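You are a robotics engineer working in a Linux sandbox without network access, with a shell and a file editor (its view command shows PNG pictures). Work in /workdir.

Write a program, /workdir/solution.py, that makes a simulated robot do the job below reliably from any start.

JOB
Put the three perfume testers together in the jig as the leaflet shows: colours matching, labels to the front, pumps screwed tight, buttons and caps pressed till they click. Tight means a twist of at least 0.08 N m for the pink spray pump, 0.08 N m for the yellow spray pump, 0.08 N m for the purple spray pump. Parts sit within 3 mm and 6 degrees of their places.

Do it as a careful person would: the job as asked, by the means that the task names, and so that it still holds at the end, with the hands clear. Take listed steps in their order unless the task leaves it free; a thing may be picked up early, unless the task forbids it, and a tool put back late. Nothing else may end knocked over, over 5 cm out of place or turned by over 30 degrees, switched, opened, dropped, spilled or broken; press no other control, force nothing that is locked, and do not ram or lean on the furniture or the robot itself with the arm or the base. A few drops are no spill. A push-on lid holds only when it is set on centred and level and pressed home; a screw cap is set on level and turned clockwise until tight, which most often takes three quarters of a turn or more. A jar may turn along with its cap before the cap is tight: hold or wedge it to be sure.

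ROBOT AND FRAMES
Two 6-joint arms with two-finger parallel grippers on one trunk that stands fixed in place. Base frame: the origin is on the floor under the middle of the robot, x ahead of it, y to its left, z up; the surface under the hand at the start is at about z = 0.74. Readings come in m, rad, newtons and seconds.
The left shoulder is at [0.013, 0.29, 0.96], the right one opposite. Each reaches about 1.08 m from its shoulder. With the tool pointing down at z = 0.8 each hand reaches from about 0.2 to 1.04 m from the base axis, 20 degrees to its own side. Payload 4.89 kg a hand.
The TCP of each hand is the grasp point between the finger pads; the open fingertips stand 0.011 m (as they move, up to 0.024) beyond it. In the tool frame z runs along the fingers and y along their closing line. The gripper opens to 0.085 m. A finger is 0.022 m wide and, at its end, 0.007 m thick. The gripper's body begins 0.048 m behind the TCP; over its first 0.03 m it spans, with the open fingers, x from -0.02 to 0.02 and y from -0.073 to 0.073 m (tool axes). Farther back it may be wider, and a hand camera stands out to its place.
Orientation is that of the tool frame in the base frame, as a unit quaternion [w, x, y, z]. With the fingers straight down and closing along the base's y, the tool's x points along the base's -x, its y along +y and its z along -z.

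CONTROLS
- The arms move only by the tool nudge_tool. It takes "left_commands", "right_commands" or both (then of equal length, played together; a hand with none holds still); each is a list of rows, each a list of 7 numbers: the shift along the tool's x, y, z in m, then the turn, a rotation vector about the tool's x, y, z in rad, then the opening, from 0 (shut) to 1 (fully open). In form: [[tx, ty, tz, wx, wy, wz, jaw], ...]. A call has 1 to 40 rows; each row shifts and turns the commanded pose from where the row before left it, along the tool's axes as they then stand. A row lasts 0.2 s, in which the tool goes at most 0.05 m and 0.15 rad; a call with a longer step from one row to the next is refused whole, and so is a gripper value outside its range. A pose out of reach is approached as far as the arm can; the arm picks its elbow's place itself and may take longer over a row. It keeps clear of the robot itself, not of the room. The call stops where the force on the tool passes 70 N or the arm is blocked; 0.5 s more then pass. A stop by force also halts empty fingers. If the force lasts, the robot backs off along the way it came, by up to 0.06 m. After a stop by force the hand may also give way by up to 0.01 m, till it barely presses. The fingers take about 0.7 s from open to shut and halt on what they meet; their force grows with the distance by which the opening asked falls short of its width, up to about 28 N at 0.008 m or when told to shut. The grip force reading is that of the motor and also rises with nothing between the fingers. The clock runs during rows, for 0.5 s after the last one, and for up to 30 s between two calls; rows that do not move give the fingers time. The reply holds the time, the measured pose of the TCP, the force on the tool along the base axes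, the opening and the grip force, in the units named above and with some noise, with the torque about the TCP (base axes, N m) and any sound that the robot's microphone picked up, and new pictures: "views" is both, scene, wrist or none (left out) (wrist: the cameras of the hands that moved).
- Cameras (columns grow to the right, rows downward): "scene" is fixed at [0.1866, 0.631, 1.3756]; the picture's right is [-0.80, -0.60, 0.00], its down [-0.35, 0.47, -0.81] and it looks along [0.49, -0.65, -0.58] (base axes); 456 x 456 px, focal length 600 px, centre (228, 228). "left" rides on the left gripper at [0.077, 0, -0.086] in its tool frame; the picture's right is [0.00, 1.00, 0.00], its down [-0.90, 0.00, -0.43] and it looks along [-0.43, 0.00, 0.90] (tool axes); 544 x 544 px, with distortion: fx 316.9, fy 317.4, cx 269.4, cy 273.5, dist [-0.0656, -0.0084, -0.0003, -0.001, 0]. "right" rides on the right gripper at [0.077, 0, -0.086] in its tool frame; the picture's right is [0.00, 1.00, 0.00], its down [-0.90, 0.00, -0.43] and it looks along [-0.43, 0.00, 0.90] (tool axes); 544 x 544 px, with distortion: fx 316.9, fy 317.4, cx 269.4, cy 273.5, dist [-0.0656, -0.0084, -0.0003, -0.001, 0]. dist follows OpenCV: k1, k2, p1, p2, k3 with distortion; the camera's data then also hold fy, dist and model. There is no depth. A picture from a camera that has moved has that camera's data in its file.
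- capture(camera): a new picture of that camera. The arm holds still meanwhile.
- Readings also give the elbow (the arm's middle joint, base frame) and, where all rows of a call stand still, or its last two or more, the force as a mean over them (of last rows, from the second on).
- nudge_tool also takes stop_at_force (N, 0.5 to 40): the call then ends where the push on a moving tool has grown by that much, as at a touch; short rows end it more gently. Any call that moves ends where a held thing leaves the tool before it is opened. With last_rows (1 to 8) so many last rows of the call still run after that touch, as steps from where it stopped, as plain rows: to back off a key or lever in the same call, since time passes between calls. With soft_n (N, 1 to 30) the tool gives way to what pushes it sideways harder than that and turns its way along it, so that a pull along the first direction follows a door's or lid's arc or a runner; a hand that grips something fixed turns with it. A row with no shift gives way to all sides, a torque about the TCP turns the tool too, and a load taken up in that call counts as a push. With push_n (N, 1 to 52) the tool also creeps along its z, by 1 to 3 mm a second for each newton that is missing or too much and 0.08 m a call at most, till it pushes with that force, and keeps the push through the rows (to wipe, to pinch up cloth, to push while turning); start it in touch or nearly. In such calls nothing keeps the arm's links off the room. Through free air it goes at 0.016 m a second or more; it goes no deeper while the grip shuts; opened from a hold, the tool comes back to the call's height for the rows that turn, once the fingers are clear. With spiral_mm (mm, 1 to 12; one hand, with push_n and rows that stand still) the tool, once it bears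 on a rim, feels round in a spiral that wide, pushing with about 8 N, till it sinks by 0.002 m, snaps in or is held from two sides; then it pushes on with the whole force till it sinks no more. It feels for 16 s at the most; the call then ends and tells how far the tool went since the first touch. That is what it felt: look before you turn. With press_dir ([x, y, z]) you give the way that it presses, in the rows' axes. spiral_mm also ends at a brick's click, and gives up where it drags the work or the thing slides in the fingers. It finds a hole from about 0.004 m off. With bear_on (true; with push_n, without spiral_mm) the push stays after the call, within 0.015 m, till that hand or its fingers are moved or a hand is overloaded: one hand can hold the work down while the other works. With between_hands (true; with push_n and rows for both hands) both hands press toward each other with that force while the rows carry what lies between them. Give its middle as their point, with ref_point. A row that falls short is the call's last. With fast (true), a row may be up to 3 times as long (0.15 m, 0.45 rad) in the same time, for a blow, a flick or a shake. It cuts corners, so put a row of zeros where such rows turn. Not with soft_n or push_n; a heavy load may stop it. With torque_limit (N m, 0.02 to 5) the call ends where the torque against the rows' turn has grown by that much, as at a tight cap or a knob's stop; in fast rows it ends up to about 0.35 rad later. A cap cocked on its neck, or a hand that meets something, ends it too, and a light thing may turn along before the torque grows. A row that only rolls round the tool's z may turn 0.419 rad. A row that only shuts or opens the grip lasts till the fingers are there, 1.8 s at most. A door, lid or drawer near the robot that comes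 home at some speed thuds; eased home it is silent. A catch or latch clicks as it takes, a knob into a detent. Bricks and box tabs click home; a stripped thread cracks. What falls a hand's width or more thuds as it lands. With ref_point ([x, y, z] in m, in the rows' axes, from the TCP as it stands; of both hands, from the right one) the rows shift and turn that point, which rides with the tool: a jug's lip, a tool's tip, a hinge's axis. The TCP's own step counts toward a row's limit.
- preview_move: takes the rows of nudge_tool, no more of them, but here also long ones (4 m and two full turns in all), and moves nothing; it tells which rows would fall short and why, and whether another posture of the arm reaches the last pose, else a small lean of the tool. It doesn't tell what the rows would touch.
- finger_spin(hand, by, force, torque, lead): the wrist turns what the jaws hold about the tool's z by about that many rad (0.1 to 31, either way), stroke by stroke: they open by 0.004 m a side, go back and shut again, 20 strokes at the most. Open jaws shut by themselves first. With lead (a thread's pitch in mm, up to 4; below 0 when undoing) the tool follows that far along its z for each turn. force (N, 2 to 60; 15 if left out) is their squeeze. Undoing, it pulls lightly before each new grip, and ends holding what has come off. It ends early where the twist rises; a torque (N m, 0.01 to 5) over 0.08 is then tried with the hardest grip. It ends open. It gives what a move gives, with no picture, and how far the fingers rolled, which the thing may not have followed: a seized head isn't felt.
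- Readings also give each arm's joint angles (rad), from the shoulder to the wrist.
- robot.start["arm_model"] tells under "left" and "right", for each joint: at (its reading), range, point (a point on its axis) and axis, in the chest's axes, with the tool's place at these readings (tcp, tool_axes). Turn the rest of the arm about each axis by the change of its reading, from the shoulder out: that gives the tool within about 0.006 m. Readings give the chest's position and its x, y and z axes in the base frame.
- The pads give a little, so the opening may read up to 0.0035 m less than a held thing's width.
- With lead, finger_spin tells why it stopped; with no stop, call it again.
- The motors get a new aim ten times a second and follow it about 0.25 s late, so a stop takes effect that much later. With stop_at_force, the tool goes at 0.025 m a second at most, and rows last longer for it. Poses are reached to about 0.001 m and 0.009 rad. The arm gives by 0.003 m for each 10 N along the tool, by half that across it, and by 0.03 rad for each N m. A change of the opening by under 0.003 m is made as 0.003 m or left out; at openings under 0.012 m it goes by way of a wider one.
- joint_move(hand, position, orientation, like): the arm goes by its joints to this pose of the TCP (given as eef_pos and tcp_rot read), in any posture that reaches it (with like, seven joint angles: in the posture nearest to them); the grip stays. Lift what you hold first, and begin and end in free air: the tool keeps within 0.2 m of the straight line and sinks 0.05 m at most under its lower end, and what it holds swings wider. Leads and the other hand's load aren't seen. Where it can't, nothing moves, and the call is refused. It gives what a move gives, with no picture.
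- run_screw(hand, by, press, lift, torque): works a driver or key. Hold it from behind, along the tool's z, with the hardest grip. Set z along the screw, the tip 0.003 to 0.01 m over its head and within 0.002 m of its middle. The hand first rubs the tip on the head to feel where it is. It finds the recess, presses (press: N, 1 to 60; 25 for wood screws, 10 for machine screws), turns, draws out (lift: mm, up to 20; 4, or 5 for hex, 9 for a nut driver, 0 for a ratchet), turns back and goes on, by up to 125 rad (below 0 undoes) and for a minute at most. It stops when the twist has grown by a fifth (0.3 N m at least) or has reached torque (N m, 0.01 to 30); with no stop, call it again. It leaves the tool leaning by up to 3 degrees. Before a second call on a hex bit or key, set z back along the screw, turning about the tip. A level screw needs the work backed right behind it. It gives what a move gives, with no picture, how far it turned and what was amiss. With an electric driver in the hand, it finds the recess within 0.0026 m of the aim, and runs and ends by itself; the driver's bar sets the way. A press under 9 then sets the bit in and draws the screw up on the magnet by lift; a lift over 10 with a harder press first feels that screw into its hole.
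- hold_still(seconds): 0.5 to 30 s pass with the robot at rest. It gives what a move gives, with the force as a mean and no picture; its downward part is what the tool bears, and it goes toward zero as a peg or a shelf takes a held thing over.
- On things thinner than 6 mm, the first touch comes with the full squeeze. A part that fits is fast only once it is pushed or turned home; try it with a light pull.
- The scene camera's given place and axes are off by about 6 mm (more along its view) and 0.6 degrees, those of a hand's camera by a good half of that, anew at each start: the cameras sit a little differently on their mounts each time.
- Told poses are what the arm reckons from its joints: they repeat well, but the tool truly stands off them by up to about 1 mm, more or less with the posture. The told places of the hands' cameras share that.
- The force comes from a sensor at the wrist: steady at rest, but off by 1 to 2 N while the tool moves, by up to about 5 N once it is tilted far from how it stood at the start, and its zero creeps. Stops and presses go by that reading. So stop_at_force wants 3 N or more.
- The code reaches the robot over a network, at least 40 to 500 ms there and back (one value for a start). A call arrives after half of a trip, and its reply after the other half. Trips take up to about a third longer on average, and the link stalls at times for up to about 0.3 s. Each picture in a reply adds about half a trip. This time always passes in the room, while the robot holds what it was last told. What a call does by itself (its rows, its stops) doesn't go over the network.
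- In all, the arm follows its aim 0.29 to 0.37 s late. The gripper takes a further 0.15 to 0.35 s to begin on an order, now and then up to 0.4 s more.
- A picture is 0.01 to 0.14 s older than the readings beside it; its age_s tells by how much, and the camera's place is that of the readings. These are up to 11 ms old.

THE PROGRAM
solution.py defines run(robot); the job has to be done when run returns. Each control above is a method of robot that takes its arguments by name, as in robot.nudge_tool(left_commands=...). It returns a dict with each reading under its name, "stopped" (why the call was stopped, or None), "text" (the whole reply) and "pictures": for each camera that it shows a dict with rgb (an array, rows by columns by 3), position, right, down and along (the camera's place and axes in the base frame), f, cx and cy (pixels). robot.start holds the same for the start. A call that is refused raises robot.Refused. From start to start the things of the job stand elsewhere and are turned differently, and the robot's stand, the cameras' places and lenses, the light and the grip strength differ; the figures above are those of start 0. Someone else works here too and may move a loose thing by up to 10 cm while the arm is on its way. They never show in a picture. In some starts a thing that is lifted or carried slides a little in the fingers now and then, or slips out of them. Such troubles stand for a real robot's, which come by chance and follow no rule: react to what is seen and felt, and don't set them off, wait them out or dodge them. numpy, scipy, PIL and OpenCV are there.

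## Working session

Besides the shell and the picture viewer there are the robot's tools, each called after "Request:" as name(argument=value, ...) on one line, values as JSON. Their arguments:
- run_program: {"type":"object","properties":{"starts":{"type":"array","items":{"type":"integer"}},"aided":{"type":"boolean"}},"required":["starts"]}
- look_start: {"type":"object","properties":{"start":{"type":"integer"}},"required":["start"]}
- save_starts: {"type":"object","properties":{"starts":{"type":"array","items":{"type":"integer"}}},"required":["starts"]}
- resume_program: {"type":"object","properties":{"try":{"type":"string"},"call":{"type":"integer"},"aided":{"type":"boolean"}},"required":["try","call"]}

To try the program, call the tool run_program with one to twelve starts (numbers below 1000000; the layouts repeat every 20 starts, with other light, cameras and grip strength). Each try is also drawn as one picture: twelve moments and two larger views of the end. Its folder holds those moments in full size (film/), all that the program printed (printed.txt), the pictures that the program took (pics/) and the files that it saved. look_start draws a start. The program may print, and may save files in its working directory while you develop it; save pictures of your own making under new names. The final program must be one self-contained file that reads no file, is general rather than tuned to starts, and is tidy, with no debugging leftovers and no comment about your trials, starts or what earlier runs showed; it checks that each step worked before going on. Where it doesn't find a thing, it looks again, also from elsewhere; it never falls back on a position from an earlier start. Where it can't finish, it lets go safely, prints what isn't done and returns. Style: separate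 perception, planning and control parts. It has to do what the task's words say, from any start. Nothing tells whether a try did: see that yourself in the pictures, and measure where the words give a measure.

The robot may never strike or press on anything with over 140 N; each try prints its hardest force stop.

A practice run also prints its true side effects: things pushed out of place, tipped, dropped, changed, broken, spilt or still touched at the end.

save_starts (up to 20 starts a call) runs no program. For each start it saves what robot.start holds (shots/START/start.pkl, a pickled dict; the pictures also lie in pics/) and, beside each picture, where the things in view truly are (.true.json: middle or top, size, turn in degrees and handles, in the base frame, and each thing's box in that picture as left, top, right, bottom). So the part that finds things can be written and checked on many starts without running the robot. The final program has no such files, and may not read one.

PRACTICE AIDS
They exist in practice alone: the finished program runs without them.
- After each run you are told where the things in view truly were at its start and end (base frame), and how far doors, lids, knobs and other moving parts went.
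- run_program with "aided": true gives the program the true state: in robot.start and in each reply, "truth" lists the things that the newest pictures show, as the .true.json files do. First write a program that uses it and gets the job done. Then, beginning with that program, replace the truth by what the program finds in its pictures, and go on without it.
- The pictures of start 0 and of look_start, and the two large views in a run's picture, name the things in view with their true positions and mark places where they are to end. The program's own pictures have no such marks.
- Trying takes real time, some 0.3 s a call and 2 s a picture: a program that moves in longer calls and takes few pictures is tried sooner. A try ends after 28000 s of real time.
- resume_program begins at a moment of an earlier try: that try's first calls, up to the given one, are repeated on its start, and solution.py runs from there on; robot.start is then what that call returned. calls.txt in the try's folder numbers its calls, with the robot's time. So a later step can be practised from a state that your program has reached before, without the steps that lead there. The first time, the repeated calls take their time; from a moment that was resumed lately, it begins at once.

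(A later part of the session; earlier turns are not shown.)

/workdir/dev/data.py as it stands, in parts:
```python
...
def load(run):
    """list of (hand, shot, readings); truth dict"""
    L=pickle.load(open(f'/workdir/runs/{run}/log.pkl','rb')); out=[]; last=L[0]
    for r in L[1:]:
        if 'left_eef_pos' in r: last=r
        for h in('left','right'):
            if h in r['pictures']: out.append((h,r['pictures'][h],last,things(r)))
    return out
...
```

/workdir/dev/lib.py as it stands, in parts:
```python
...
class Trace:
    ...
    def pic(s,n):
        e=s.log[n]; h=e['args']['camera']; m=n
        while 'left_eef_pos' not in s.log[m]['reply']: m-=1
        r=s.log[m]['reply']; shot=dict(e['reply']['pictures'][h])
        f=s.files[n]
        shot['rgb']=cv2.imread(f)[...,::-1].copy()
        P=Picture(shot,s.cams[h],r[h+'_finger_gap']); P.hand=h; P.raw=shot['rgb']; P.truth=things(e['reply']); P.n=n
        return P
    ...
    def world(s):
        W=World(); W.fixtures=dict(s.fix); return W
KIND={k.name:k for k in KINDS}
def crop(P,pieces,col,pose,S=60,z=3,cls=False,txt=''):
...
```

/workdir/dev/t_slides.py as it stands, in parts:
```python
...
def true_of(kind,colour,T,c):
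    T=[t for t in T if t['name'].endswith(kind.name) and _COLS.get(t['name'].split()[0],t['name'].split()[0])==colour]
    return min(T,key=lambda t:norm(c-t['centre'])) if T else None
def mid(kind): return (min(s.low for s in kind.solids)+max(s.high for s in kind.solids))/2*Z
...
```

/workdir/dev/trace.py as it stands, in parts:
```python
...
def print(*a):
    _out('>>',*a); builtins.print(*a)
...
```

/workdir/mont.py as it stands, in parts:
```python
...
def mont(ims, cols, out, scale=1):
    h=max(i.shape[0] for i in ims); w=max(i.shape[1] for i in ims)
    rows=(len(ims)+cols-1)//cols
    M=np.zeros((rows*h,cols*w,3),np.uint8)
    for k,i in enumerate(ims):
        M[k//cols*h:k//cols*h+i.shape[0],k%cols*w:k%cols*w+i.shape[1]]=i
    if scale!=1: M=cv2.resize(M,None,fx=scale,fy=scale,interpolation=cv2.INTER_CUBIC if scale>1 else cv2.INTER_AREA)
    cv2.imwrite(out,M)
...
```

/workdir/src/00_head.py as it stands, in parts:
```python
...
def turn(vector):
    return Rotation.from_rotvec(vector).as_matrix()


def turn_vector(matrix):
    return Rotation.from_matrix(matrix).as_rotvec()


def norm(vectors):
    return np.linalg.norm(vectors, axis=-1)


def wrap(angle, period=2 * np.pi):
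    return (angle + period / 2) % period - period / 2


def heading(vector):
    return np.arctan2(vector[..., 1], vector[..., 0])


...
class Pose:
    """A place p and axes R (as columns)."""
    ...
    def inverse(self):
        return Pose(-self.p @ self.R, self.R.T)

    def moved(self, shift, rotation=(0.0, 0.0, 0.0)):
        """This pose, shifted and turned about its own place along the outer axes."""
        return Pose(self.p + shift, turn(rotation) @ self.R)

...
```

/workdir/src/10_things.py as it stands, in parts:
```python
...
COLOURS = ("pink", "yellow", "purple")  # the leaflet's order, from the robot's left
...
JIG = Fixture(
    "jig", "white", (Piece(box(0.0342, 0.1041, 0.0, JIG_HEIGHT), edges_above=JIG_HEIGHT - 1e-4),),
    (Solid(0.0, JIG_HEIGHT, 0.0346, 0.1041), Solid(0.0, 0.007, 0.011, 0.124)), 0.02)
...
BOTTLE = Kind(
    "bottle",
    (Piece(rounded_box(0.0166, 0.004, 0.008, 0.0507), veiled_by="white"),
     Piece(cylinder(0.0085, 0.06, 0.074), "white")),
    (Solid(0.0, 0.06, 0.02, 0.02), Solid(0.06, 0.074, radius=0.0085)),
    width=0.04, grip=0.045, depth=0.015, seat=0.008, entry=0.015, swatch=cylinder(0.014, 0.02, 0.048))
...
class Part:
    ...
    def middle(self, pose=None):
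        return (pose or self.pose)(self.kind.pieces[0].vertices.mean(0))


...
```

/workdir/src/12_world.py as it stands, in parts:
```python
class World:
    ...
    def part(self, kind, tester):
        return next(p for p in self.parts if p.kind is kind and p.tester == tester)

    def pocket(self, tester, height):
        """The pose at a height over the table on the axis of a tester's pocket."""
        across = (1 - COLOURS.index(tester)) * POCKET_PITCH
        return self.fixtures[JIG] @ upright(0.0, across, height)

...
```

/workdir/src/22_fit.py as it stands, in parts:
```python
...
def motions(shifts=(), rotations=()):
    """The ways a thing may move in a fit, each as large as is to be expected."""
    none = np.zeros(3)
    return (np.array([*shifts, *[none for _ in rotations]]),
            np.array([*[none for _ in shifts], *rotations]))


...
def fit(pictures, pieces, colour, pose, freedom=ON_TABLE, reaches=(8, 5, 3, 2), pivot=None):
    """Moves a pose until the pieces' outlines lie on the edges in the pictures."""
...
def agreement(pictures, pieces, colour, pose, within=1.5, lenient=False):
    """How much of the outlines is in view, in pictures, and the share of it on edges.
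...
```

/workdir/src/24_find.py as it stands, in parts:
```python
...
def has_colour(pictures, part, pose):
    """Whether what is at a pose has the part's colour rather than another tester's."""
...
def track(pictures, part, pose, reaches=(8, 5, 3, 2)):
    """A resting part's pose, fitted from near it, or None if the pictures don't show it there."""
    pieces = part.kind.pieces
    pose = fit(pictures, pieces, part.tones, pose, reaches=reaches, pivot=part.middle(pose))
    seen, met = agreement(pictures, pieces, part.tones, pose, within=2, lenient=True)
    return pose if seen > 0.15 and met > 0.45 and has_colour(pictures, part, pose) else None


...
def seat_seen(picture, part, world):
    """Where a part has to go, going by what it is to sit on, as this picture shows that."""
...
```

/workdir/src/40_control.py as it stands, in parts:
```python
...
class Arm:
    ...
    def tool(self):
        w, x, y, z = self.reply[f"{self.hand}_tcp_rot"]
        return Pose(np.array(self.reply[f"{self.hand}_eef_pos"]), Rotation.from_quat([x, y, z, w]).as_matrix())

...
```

```bash
cd /workdir; cat dev/t_rel.py dev/t_slides.py; cat dev/data.py; cat mont.py; python3 - <<'E'
import pickle
d=pickle.load(open('runs/011_start3/trace.pkl','rb'))
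for e in d['log']:
    if e['n'] in (58,60,65,141,208): print(e['n'],e['call'],{k:(v if 'commands' not in k else len(v)) for k,v in e['args'].items()}); print(e['reply']['text']); print([k for k in e['reply']])
E
```

```text
exec(open('dev/lib.py').read())
from t_slides import true_of, mid
import collections
R=collections.defaultdict(list); V='-v' in sys.argv
for run in [a for a in sys.argv[1:] if a!='-v']:
    T=Trace(run); W=T.world(); jig=W.fixtures[JIG].p; truejig=np.round(jig/0.05)*0.05
    for p in W.parts: p.pose=W.pocket(p.tester,p.kind.seat)
    for n in T.notes:
        if n[1] not in('shut','held'): continue
        kind=KIND[n[2]]; part=W.part(kind,n[3])
        if n[1]=='shut': hold=kin=Pose(*n[5][0]); continue
        P=T.pic(n[0]); old=hold; hold=in_hand(P,part,hold)
        pose=P.tool@hold; c=pose(mid(kind)); t=true_of(kind,part.colour,P.truth,c)
        if t is None: continue
        if norm((hold.p-old.p)[[0,2]])>1e-5: print('   slide',run,n[0],n[2],n[3],((hold.p-old.p)*1000).round(1),round(np.degrees(np.arctan2(hold.axis[0],-hold.axis[2])-np.arctan2(old.axis[0],-old.axis[2])),1),'err was',(((P.tool@old)(mid(kind))-t['centre'])*1000).round(1),'now',((c-t['centre'])*1000).round(1),'tilt',round(np.degrees(np.arccos(pose.axis[2]))),t['tilt'])
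        nom=W.pocket(part.tester,kind.seat)
        if norm((c-nom.p)[:2])>0.02: continue
        seat=seat_seen(P,part,W)
        if kind is BOTTLE: tt=truejig+[0,(1-COLOURS.index(part.tester))*0.07,0]
        else:
            b=true_of(BOTTLE,part.tester,P.truth,nom.p)
            if b is None: continue
            tt=np.array(b['centre'])
        yaw=heading(P.tool.R[:,1])-np.pi/2; Rz=turn(yaw*Z)
        f=lambda s,h:((((P.tool@h)(mid(kind))-t['centre'])-(s.p-tt))@Rz)[:2]*1000
        tilted=P.tool.R[2,2]>-0.95
        if t['tilt']>3: continue
        row=np.r_[f(seat,hold),f(nom,kin),f(seat,kin),np.allclose(seat.p,nom.p)]
        R[n[2],'tilted' if tilted else 'vert'].append(row)
        if V or norm(row[:2])>1.6: print(run,n[0],n[2],n[3],tilted,row.round(1))
for k in sorted(R): print(k,len(R[k]),'new | nominal | sight+kin: mean',np.mean(R[k],0).round(2),'sd',np.std(R[k],0).round(2))
exec(open('dev/lib.py').read())
_COLS={'rose':'pink','mimosa':'yellow','violet':'purple','spray':'white'}
def true_of(kind,colour,T,c):
    T=[t for t in T if t['name'].endswith(kind.name) and _COLS.get(t['name'].split()[0],t['name'].split()[0])==colour]
    return min(T,key=lambda t:norm(c-t['centre'])) if T else None
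def mid(kind): return (min(s.low for s in kind.solids)+max(s.high for s in kind.solids))/2*Z
if __name__=='__main__':
  for run in sys.argv[1:]:
    T=Trace(run); ref=None
    for n in T.notes:
        if n[1] not in('shut','held'): continue
        kind=KIND[n[2]]; part=Part(kind,n[3]); e=T.log[n[0]]; h=e['args']['camera']
        tool=told_pose(e['reply']['pictures'][h])@T.cams[h].mount.inverse()
        if n[1]=='shut': hold=Pose(*n[5][0])
        c=(tool@hold)(mid(kind)); t=true_of(kind,part.colour,things(e['reply']),c)
        if t is None: continue
        d=(np.array(t['centre'])-c)
        if n[1]=='shut': ref=d; continue
        tl=np.degrees(np.arccos((tool@hold).axis[2]))
        if abs(d[2]-ref[2])>0.0018 or norm(d-ref)>0.004 or abs(tl-t['tilt'])>2: print(run,n[0],n[2],n[3],'world',((d-ref)*1000).round(1),'tool',((d-ref)@tool.R*1000).round(1),'tilt',round(tl),t['tilt'])
import pickle, numpy as np
def load(run):
    """list of (hand, shot, readings); truth dict"""
    L=pickle.load(open(f'/workdir/runs/{run}/log.pkl','rb')); out=[]; last=L[0]
    for r in L[1:]:
        if 'left_eef_pos' in r: last=r
        for h in('left','right'):
            if h in r['pictures']: out.append((h,r['pictures'][h],last,things(r)))
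    return out
def things(r):
    t=r.get('truth') or []
    return t.get('things',[]) if isinstance(t,dict) else t
import cv2, numpy as np, sys
def mont(ims, cols, out, scale=1):
    h=max(i.shape[0] for i in ims); w=max(i.shape[1] for i in ims)
    rows=(len(ims)+cols-1)//cols
    M=np.zeros((rows*h,cols*w,3),np.uint8)
    for k,i in enumerate(ims):
        M[k//cols*h:k//cols*h+i.shape[0],k%cols*w:k%cols*w+i.shape[1]]=i
    if scale!=1: M=cv2.resize(M,None,fx=scale,fy=scale,interpolation=cv2.INTER_CUBIC if scale>1 else cv2.INTER_AREA)
    cv2.imwrite(out,M)
if __name__=='__main__':
    mont([cv2.imread(f) for f in sys.argv[4:]],int(sys.argv[2]),sys.argv[1],float(sys.argv[3]))
58 nudge_tool {'left_commands': 1}
time_s: 127.5
left_eef_pos: [0.7411, 0.358, 0.7922]
left_tcp_rot: [0.002, -0.547, 0.837, 0.0]
left_wrist_force: [0.3, 0.5, 0.8]
left_mean force: [0.34, 0.65, 0.9]
left_ft_torque: [-0.08, 0.02, 0.0]
left_finger_gap: 0.04
left_finger_force: 27.1
left_joint angles: [-0.106, 0.691, 0.0, 1.583, 2.279, 1.573, 1.051]
left_elbow: [0.3302, 0.4421, 1.2871]
right_eef_pos: [0.4498, -0.4799, 1.0401]
right_tcp_rot: [0.0, 0.001, 1.0, 0.001]
right_wrist_force: [0.1, 0.3, -0.2]
right_mean force: [0.0, 0.35, -0.26]
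right_ft_torque: [-0.04, 0.02, 0.0]
right_finger_gap: 0.0852
right_finger_force: 0.1
right_joint angles: [-0.499, -0.264, 0.0, 2.061, 1.798, 1.569, -0.497]
right_elbow: [-0.0341, -0.3611, 1.3701]
left joints allow a turn about the tool's z of: [4.014, -1.92]
chest position: [-0.0001, 0.0001, 0.9598]
chest axes: [[1.0, 0.0, 0.0], [0.0, 1.0, 0.0], [0.0, 0.0, 1.0]]
['stopped', 'text', 'time_s', 'left_eef_pos', 'left_tcp_rot', 'left_wrist_force', 'left_mean force', 'left_ft_torque', 'left_finger_gap', 'left_finger_force', 'left_joint angles', 'left_elbow', 'right_eef_pos', 'right_tcp_rot', 'right_wrist_force', 'right_mean force', 'right_ft_torque', 'right_finger_gap', 'right_finger_force', 'right_joint angles', 'right_elbow', "left joints allow a turn about the tool's z of", 'chest position', 'chest axes', 'truth', 'pictures']
60 nudge_tool {'left_commands': 5}
time_s: 129.8
left_eef_pos: [0.7415, 0.3573, 0.8418]
left_tcp_rot: [-0.002, -0.547, 0.837, 0.003]
left_wrist_force: [0.5, 0.6, -0.7]
left_ft_torque: [-0.09, 0.07, -0.01]
left_finger_gap: 0.04
left_finger_force: 26.9
left_joint angles: [-0.105, 0.625, 0.0, 1.543, 2.162, 1.574, 1.052]
left_elbow: [0.308, 0.4392, 1.3051]
right_eef_pos: [0.4498, -0.4799, 1.04]
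right_tcp_rot: [0.0, 0.001, 1.0, 0.001]
right_wrist_force: [0.2, 0.5, -0.2]
right_ft_torque: [-0.08, 0.04, 0.0]
right_finger_gap: 0.0852
right_finger_force: 0.3
right_joint angles: [-0.499, -0.264, 0.0, 2.061, 1.798, 1.569, -0.497]
right_elbow: [-0.0341, -0.3611, 1.3701]
left joints allow a turn about the tool's z of: [4.014, -1.92]
chest position: [-0.0001, 0.0001, 0.9598]
chest axes: [[1.0, 0.0, 0.0], [0.0, 1.0, 0.0], [0.0, 0.0, 1.0]]
['stopped', 'text', 'time_s', 'left_eef_pos', 'left_tcp_rot', 'left_wrist_force', 'left_ft_torque', 'left_finger_gap', 'left_finger_force', 'left_joint angles', 'left_elbow', 'right_eef_pos', 'right_tcp_rot', 'right_wrist_force', 'right_ft_torque', 'right_finger_gap', 'right_finger_force', 'right_joint angles', 'right_elbow', "left joints allow a turn about the tool's z of", 'chest position', 'chest axes', 'truth', 'pictures']
65 nudge_tool {'left_commands': 2, 'stop_at_force': 5}
time_s: 140.0
left_eef_pos: [0.6009, 0.1694, 0.8001]
left_tcp_rot: [0.002, 0.706, 0.708, -0.001]
left_wrist_force: [0.3, 0.3, 1.3]
left_ft_torque: [-0.08, 0.04, 0.0]
left_finger_gap: 0.04
left_finger_force: 26.8
left_joint angles: [0.206, 0.524, 0.0, 1.866, 2.391, 1.569, -1.363]
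left_elbow: [0.2661, 0.37, 1.328]
right_eef_pos: [0.4498, -0.4799, 1.04]
right_tcp_rot: [0.0, 0.001, 1.0, 0.001]
right_wrist_force: [-0.2, 0.4, -0.1]
right_ft_torque: [-0.05, -0.02, 0.0]
right_finger_gap: 0.0852
right_finger_force: 0.0
right_joint angles: [-0.499, -0.264, 0.0, 2.061, 1.798, 1.569, -0.497]
right_elbow: [-0.0341, -0.3611, 1.3701]
left joints allow a turn about the tool's z of: [1.571, -4.363]
chest position: [-0.0001, 0.0001, 0.9598]
chest axes: [[1.0, 0.0, 0.0], [0.0, 1.0, 0.0], [0.0, 0.0, 1.0]]
stopped in row 2 (left hand): the force on the tool changed by as much as was asked; the commanded pose now lies on the row's line, as far along as the tool got
['stopped', 'text', 'time_s', 'left_eef_pos', 'left_tcp_rot', 'left_wrist_force', 'left_ft_torque', 'left_finger_gap', 'left_finger_force', 'left_joint angles', 'left_elbow', 'right_eef_pos', 'right_tcp_rot', 'right_wrist_force', 'right_ft_torque', 'right_finger_gap', 'right_finger_force', 'right_joint angles', 'right_elbow', "left joints allow a turn about the tool's z of", 'chest position', 'chest axes', 'stopped in row 2 (left hand)', 'truth', 'pictures']
141 finger_spin {'hand': 'right', 'by': 20, 'force': 20, 'torque': 0.13, 'lead': 2}
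time_s: 331.7
left_eef_pos: [0.4515, 0.4802, 1.0419]
left_tcp_rot: [-0.004, 0.002, 1.0, 0.001]
left_wrist_force: [0.1, 0.5, 0.1]
left_mean force: [0.29, 0.28, 0.12]
left_ft_torque: [-0.07, 0.02, -0.01]
left_finger_gap: 0.0848
left_finger_force: 0.1
left_joint angles: [-0.496, -0.257, 0.0, 2.051, 1.787, 1.576, -0.499]
left_elbow: [-0.0318, 0.363, 1.3712]
right_eef_pos: [0.6001, 0.1698, 0.8357]
right_tcp_rot: [0.001, -0.325, 0.946, 0.007]
right_wrist_force: [-0.4, 0.0, 0.3]
right_mean force: [-0.3, 0.23, 0.07]
right_ft_torque: [-0.02, -0.03, 0.03]
right_finger_gap: 0.0376
right_finger_force: 0.1
right_joint angles: [0.658, 0.874, 0.0, 1.103, 1.986, 1.559, -0.005]
right_elbow: [0.314, -0.215, 1.2321]
chest position: [-0.0001, 0.0001, 0.9598]
chest axes: [[1.0, 0.0, 0.0], [0.0, 1.0, 0.0], [0.0, 0.0, 1.0]]
fingers rolled: 12.689
strokes: 7
stopped: the twist at the wrist rose to the torque asked for
['stopped', 'text', 'time_s', 'left_eef_pos', 'left_tcp_rot', 'left_wrist_force', 'left_mean force', 'left_ft_torque', 'left_finger_gap', 'left_finger_force', 'left_joint angles', 'left_elbow', 'right_eef_pos', 'right_tcp_rot', 'right_wrist_force', 'right_mean force', 'right_ft_torque', 'right_finger_gap', 'right_finger_force', 'right_joint angles', 'right_elbow', 'chest position', 'chest axes', 'fingers rolled', 'strokes', 'truth', 'pictures']
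208 nudge_tool {'right_commands': 5, 'push_n': 9, 'spiral_mm': 4, 'press_dir': [0.0018485527172624615, 0.0007642285043227924, 0.9999979994018211]}
time_s: 548.4
left_eef_pos: [0.4514, 0.4802, 1.0419]
left_tcp_rot: [-0.004, 0.002, 1.0, 0.001]
left_wrist_force: [-0.2, 1.1, 0.6]
left_mean force: [-0.1, 1.03, 0.47]
left_ft_torque: [-0.17, -0.03, -0.01]
left_finger_gap: 0.0848
left_finger_force: 0.0
left_joint angles: [-0.496, -0.257, 0.0, 2.051, 1.787, 1.576, -0.499]
left_elbow: [-0.0319, 0.3629, 1.371]
right_eef_pos: [0.6011, 0.17, 0.8558]
right_tcp_rot: [-0.004, -0.382, 0.924, 0.0]
right_wrist_force: [-0.9, 0.3, 0.6]
right_mean force: [-1.91, -0.27, 5.95]
right_ft_torque: [0.0, -0.02, 0.01]
right_finger_gap: 0.0148
right_finger_force: 26.8
right_joint angles: [0.66, 0.866, 0.0, 1.061, 1.92, 1.567, -0.126]
right_elbow: [0.312, -0.2159, 1.2351]
right joints allow a turn about the tool's z of: [3.142, -2.793]
the right tool went since the first touch: [-0.0006, 0.0004, -0.0052]
chest position: [-0.0002, 0.0001, 0.9598]
chest axes: [[1.0, 0.0, 0.0001], [0.0, 1.0, 0.0], [-0.0001, 0.0, 1.0]]
heard: snap
stopped in row 5 (right hand): it sank and bears again, or is held from two sides; the commanded pose is now the measured one
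['stopped', 'text', 'time_s', 'left_eef_pos', 'left_tcp_rot', 'left_wrist_force', 'left_mean force', 'left_ft_torque', 'left_finger_gap', 'left_finger_force', 'left_joint angles', 'left_elbow', 'right_eef_pos', 'right_tcp_rot', 'right_wrist_force', 'right_mean force', 'right_ft_torque', 'right_finger_gap', 'right_finger_force', 'right_joint angles', 'right_elbow', "right joints allow a turn about the tool's z of", 'the right tool went since the first touch', 'chest position', 'chest axes', 'heard', 'stopped in row 5 (right hand)', 'truth', 'pictures']
```

```bash
cd /workdir; cat > dev/t_hold.py <<'E'
# which way to estimate the hold gives the smallest error at the tester?
exec(open('dev/lib.py').read())
from t_slides import true_of, mid
import collections
R=collections.defaultdict(list); YW=collections.defaultdict(list)
def centred(tool,part,pose):
    h=tool.inverse()@pose; return h.moved(-h(part.kind.grip*Z)[1]*Y)
def blend(a,b): return a.moved((b.p-a.p)/2,turn_vector(b.R@a.R.T)/2)
for run in sys.argv[1:]:
    T=Trace(run); W=T.world(); jig=W.fixtures[JIG].p; truejig=np.round(jig/0.05)*0.05
    for p in W.parts: p.pose=W.pocket(p.tester,p.kind.seat)
    H=None
    for n in T.notes:
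        if n[1] not in('last','shut','held'): continue
        kind=KIND[n[2]]; part=W.part(kind,n[3]); P=T.pic(n[0])
        if n[1]=='last':
            if not n[5]: continue
            hover=Pose(*n[4]); last=Pose(*n[5][0]); Pl=P; continue
        if n[1]=='shut':
            shut=track([P],part,last,(4,3,2)) or last
            H={'hover':centred(P.tool,part,hover),'last':centred(P.tool,part,last),'shut':centred(P.tool,part,shut),'l+s':centred(P.tool,part,blend(last,shut)),'h+l':centred(P.tool,part,blend(last,hover)),'h+ls':centred(P.tool,part,blend(blend(last,shut),hover))}
            first=True
            continue
        nom=W.pocket(part.tester,kind.seat)
        c=(P.tool@H['hover'])(mid(kind)); t=true_of(kind,part.colour,P.truth,c)
        if t is None or norm((c-nom.p)[:2])>0.02 or t['tilt']>3 or not first or abs(c[2]-t['centre'][2])>0.0026: continue
        first=False
        seat=seat_seen(P,part,W)
        if kind is BOTTLE: tt=truejig+[0,(1-COLOURS.index(part.tester))*0.07,0]
        else:
            b=true_of(BOTTLE,part.tester,P.truth,nom.p)
            if b is None: continue
            tt=np.array(b['centre'])
        yaw=heading(P.tool.R[:,1])-np.pi/2; Rz=turn(yaw*Z)
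        tilted=P.tool.R[2,2]>-0.95
        for k,h in H.items():
            pose=fit([P],kind.pieces,part.tones,P.tool@h,motions([0.001*P.tool.R[:,1]]),(3,2))
            e=lambda s:(((pose(mid(kind))-t['centre'])-(s.p-tt))@Rz)[:2]*1000
            R[n[2],tilted,k].append(np.r_[e(seat),e(nom)])
            if kind is BOTTLE:
                YW[k].append(wrap(np.degrees(pose.yaw)-t['yaw']-90,90))
        if kind is BOTTLE:
            pose=fit([P],kind.pieces,part.tones,P.tool@H['l+s'],motions([0.001*P.tool.R[:,1]],[0.02*Z]),(3,2))
            YW['sightfit'].append(wrap(np.degrees(pose.yaw)-t['yaw']-90,90)); YW['true'].append(t['yaw'])
for k in sorted(R): print(k,len(R[k]),'sight|nominal mean',np.mean(R[k],0).round(2),'sd',np.std(R[k],0).round(2),'rms',np.sqrt((np.array(R[k])[:,:2]**2).sum(1).mean()).round(2))
for k in YW: print(k,np.mean(YW[k]).round(2),np.std(YW[k]).round(2),np.abs(YW[k]).max().round(2))
print(YW['true'])
E
time python3 dev/t_hold.py $(cd runs; ls -d 011_* 010_*)
```

```text
('bottle', np.False_, 'h+l') 39 sight|nominal mean [ 0.47 -0.08  0.72  0.04] sd [0.68 0.53 0.7  0.78] rms 0.98
('bottle', np.False_, 'h+ls') 39 sight|nominal mean [ 0.48 -0.08  0.73  0.04] sd [0.66 0.53 0.68 0.78] rms 0.98
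('bottle', np.False_, 'hover') 39 sight|nominal mean [ 0.38 -0.08  0.63  0.04] sd [0.65 0.53 0.68 0.78] rms 0.93
('bottle', np.False_, 'l+s') 39 sight|nominal mean [ 0.58 -0.09  0.83  0.04] sd [0.68 0.54 0.69 0.78] rms 1.04
('bottle', np.False_, 'last') 39 sight|nominal mean [ 0.55 -0.09  0.81  0.04] sd [0.71 0.53 0.73 0.78] rms 1.05
('bottle', np.False_, 'shut') 39 sight|nominal mean [ 0.6  -0.09  0.85  0.03] sd [0.65 0.54 0.66 0.78] rms 1.04
('bottle', np.True_, 'h+l') 2 sight|nominal mean [ 0.86 -0.3   0.99  0.25] sd [0.49 0.3  0.27 0.16] rms 1.08
('bottle', np.True_, 'h+ls') 2 sight|nominal mean [ 0.86 -0.29  0.99  0.26] sd [0.54 0.31 0.32 0.16] rms 1.1
('bottle', np.True_, 'hover') 2 sight|nominal mean [ 0.98 -0.3   1.11  0.24] sd [0.35 0.3  0.13 0.16] rms 1.12
('bottle', np.True_, 'l+s') 2 sight|nominal mean [ 0.75 -0.29  0.88  0.26] sd [0.72 0.31 0.5  0.16] rms 1.12
('bottle', np.True_, 'last') 2 sight|nominal mean [ 0.75 -0.29  0.88  0.26] sd [0.63 0.29 0.41 0.14] rms 1.06
('bottle', np.True_, 'shut') 2 sight|nominal mean [ 0.75 -0.31  0.88  0.24] sd [0.82 0.31 0.59 0.17] rms 1.19
('button', np.False_, 'h+l') 33 sight|nominal mean [ 0.13 -0.11  0.45  0.03] sd [0.39 0.29 0.63 0.53] rms 0.52
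('button', np.False_, 'h+ls') 33 sight|nominal mean [ 0.15 -0.1   0.47  0.04] sd [0.39 0.29 0.62 0.52] rms 0.52
('button', np.False_, 'hover') 33 sight|nominal mean [ 0.06 -0.14  0.39 -0.  ] sd [0.42 0.33 0.65 0.56] rms 0.55
('button', np.False_, 'l+s') 33 sight|nominal mean [ 0.23 -0.09  0.55  0.05] sd [0.39 0.28 0.61 0.51] rms 0.54
('button', np.False_, 'last') 33 sight|nominal mean [ 0.19 -0.1   0.51  0.04] sd [0.39 0.27 0.63 0.51] rms 0.52
('button', np.False_, 'shut') 33 sight|nominal mean [ 0.28 -0.08  0.6   0.06] sd [0.41 0.3  0.6  0.51] rms 0.58
('cap', np.False_, 'h+l') 10 sight|nominal mean [ 0.95  0.17  1.45 -0.35] sd [0.43 0.39 0.54 0.46] rms 1.13
('cap', np.False_, 'h+ls') 10 sight|nominal mean [ 0.84  0.17  1.34 -0.36] sd [0.43 0.39 0.54 0.44] rms 1.03
('cap', np.False_, 'hover') 10 sight|nominal mean [ 0.8   0.17  1.31 -0.36] sd [0.41 0.38 0.59 0.44] rms 0.99
('cap', np.False_, 'l+s') 10 sight|nominal mean [ 0.88  0.17  1.38 -0.35] sd [0.46 0.4  0.5  0.44] rms 1.08
('cap', np.False_, 'last') 10 sight|nominal mean [ 1.09  0.16  1.6  -0.36] sd [0.47 0.4  0.5  0.48] rms 1.27
('cap', np.False_, 'shut') 10 sight|nominal mean [ 0.66  0.17  1.16 -0.36] sd [0.46 0.38 0.52 0.43] rms 0.91
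('cap', np.True_, 'h+l') 22 sight|nominal mean [-0.8   0.14 -0.79  0.14] sd [0.78 0.34 0.86 0.65] rms 1.17
('cap', np.True_, 'h+ls') 22 sight|nominal mean [-0.8   0.14 -0.79  0.14] sd [0.78 0.34 0.86 0.65] rms 1.17
('cap', np.True_, 'hover') 22 sight|nominal mean [-0.8   0.12 -0.79  0.12] sd [0.78 0.34 0.86 0.65] rms 1.17
('cap', np.True_, 'l+s') 22 sight|nominal mean [-0.8   0.15 -0.79  0.14] sd [0.78 0.35 0.86 0.65] rms 1.18
('cap', np.True_, 'last') 22 sight|nominal mean [-0.8   0.16 -0.79  0.15] sd [0.78 0.34 0.86 0.65] rms 1.17
('cap', np.True_, 'shut') 22 sight|nominal mean [-0.8   0.12 -0.79  0.11] sd [0.78 0.36 0.86 0.63] rms 1.18
('pump', np.False_, 'h+l') 33 sight|nominal mean [ 0.28 -0.03  0.48  0.27] sd [0.37 0.48 0.51 0.61] rms 0.67
('pump', np.False_, 'h+ls') 33 sight|nominal mean [ 0.28 -0.03  0.47  0.27] sd [0.35 0.48 0.51 0.61] rms 0.66
('pump', np.False_, 'hover') 33 sight|nominal mean [ 0.3  -0.03  0.49  0.27] sd [0.38 0.49 0.54 0.61] rms 0.69
('pump', np.False_, 'l+s') 33 sight|nominal mean [ 0.26 -0.03  0.46  0.27] sd [0.33 0.48 0.5  0.61] rms 0.64
('pump', np.False_, 'last') 33 sight|nominal mean [ 0.27 -0.03  0.46  0.27] sd [0.38 0.48 0.51 0.61] rms 0.67
('pump', np.False_, 'shut') 33 sight|nominal mean [ 0.26 -0.03  0.45  0.27] sd [0.31 0.48 0.51 0.61] rms 0.63
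hover 0.02 0.58 1.37
last -0.08 0.69 2.01
shut 0.11 0.64 1.68
l+s 0.01 0.61 1.51
h+l -0.03 0.53 1.02
h+ls 0.02 0.5 1.14
sightfit 0.14 0.47 1.36
true -90.0 0.54 91.0
[-89.0, -90.0, -90.0, -90.0, -90.0, -90.0, -90.0, -90.0, -90.0, -90.0, -90.0, -90.0, -91.0, -90.0, -90.0, -90.0, -91.0, -91.0, -90.0, -90.0, -90.0, -90.0, -89.0, -91.0, -90.0, -90.0, -90.0, -90.0, -90.0, -89.0, -91.0, -89.0, -90.0, -89.0, -90.0, -89.0, -90.0, -90.0, -90.0, -90.0, -91.0]
real	0m13.681s
user	0m13.069s
sys	0m0.473s
```

```bash
cd /workdir; cat > dev/t_done.py <<'E'
exec(open('dev/lib.py').read())
import collections
R=collections.defaultdict(list); ims=[]
for run in sys.argv[1:]:
    T=Trace(run); W=T.world()
    for n in T.notes:
        if n[1]!='done': continue
        kind=KIND[n[2]]; part=W.part(kind,n[3]); P=T.pic(n[0]); seat=W.pocket(part.tester,kind.seat)
        pose=fit([P],kind.pieces,part.tones,seat,reaches=(8,5,3,2),pivot=part.middle(seat))
        seen,met=agreement([P],kind.pieces,part.tones,pose,within=2,lenient=True); hc=has_colour([P],part,pose)
        ok=track([P],part,seat) is not None
        R[n[2]].append([ok,seen,met,hc,norm((pose.p-seat.p)[:2])*1000])
        if not ok or norm((pose.p-seat.p)[:2])>0.003 or len(R[n[2]])<3: ims.append(crop(P,kind.pieces,part.tones,pose,S=50,z=2,txt=f"{run[4:]} {seen:.2f} {met:.2f} {int(hc)} {R[n[2]][-1][-1]:.1f}"))
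for k in R: print(k,len(R[k]),'mean',np.mean(R[k],0).round(2),'min',np.min(R[k],0).round(2),'max',np.max(R[k],0).round(2))
mont(ims[:24],6,'v/done.png')
E
python3 dev/t_done.py $(cd runs; ls -d 011_* 010_*); grep -h "touch.*bottle" runs/011*/out.txt | awk '{print $6}' | tr '\n' ' '; echo; grep -h "touch.*button" runs/011*/out.txt | awk '{print $6,$7}' | tr '\n' ';'; echo;  grep -h -E "(touch|push).*cap" runs/011*/out.txt | awk '{print $3,$6,$7}' | tr '\n' ';'
```

```text
bottle 39 mean [1.   0.88 0.84 1.   0.74] min [1.   0.58 0.7  1.   0.23] max [1.   1.   0.99 1.   1.47]
pump 33 mean [1.   1.   0.96 1.   0.66] min [1.   1.   0.9  1.   0.07] max [1.   1.   0.99 1.   1.25]
button 33 mean [1.   0.95 0.99 1.   0.68] min [1.   0.9  0.94 1.   0.14] max [1.   1.   1.   1.   1.25]
cap 30 mean [1.   0.82 0.94 1.   1.13] min [1.   0.71 0.77 1.   0.2 ] max [1.   0.98 1.   1.   2.04]
0.0131 0.0134 0.0139 0.0018 0.0001 -0.0 0.0002 0.0035 0.0137 0.016 0.0126 0.019 0.0174 0.0206 0.0001 -0.0 0.0002 0.0138 0.0002 0.0155 0.0024 0.0137 0.0001 0.0002 -0.0001 0.0001 0.0001 0.0032 0.0001 -0.0003 0.0003 -0.0002 -0.0001 0.0001 -0.0002 -0.0002 0.0 -0.0 0.0001 0.0134 0.0001 0.0002 0.0143 0.0158 0.0144 0.0 -0.0001 0.0125 0.0131 0.0 
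0.0073 None;-0.0001 snap;0.0 snap;0.0059 None;0.0056 None;-0.0004 snap;-0.0003 snap;0.0053 None;-0.0 snap;-0.0002 snap;0.0052 None;-0.0001 snap;-0.0 snap;0.0053 None;0.0002 snap;0.0003 snap;0.0042 snap;-0.0 snap;0.0001 snap;0.0041 snap;0.0001 snap;0.0003 snap;0.0038 snap;0.0002 snap;0.0002 snap;0.0057 None;-0.0002 snap;-0.0 snap;0.0001 snap;0.0001 snap;0.0001 snap;
touch 0.0203 None;push 0.0029 snap;touch 0.0196 None;push 0.0197 None;touch 0.0175 None;push 0.0018 snap;touch 0.0151 None;push 0.002 None;touch 0.017 None;push 0.0008 snap;touch 0.0174 None;push 0.0016 snap;touch 0.0034 None;push 0.0022 snap;touch 0.0029 None;push 0.0017 snap;touch 0.0179 None;push 0.0179 None;touch 0.0177 None;push 0.018 None;touch 0.0164 None;push 0.0002 snap;touch 0.02 None;push 0.0002 snap;touch 0.0152 None;push 0.0017 None;touch 0.0019 None;push 0.0008 snap;touch 0.0201 None;push 0.0208 None;touch 0.0184 None;push 0.0023 snap;touch 0.0167 None;push 0.0019 snap;touch 0.0175 None;push 0.0036 None;touch 0.0036 None;push 0.0026 snap;touch 0.018 None;push 0.0188 None;touch 0.0174 None;push 0.0002 snap;touch 0.0025 None;push 0.0012 snap;touch 0.0028 None;push 0.0015 snap;touch 0.0178 None;push 0.0177 None;touch 0.0162 None;push 0.0001 snap;touch 0.0028 None;push 0.0018 snap;touch 0.0157 None;push 0.0011 snap;touch 0.0195 None;push 0.0193 None;touch 0.0194 None;push 0.0018 snap;touch 0.0027 None;push 0.0016 snap;touch 0.0014 None;push 0.0002 snap;touch 0.0175 None;push 0.0178 None;touch 0.016 None;push 0.0001 snap;touch 0.0026 None;push 0.0014 snap;touch 0.0011 None;push -0.0 snap;touch 0.0183 None;push 0.0189 None;touch 0.0183 None;push 0.0007 snap;touch 0.0162 None;push 0.0017 snap;touch 0.0013 None;push -0.0001 snap;
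```

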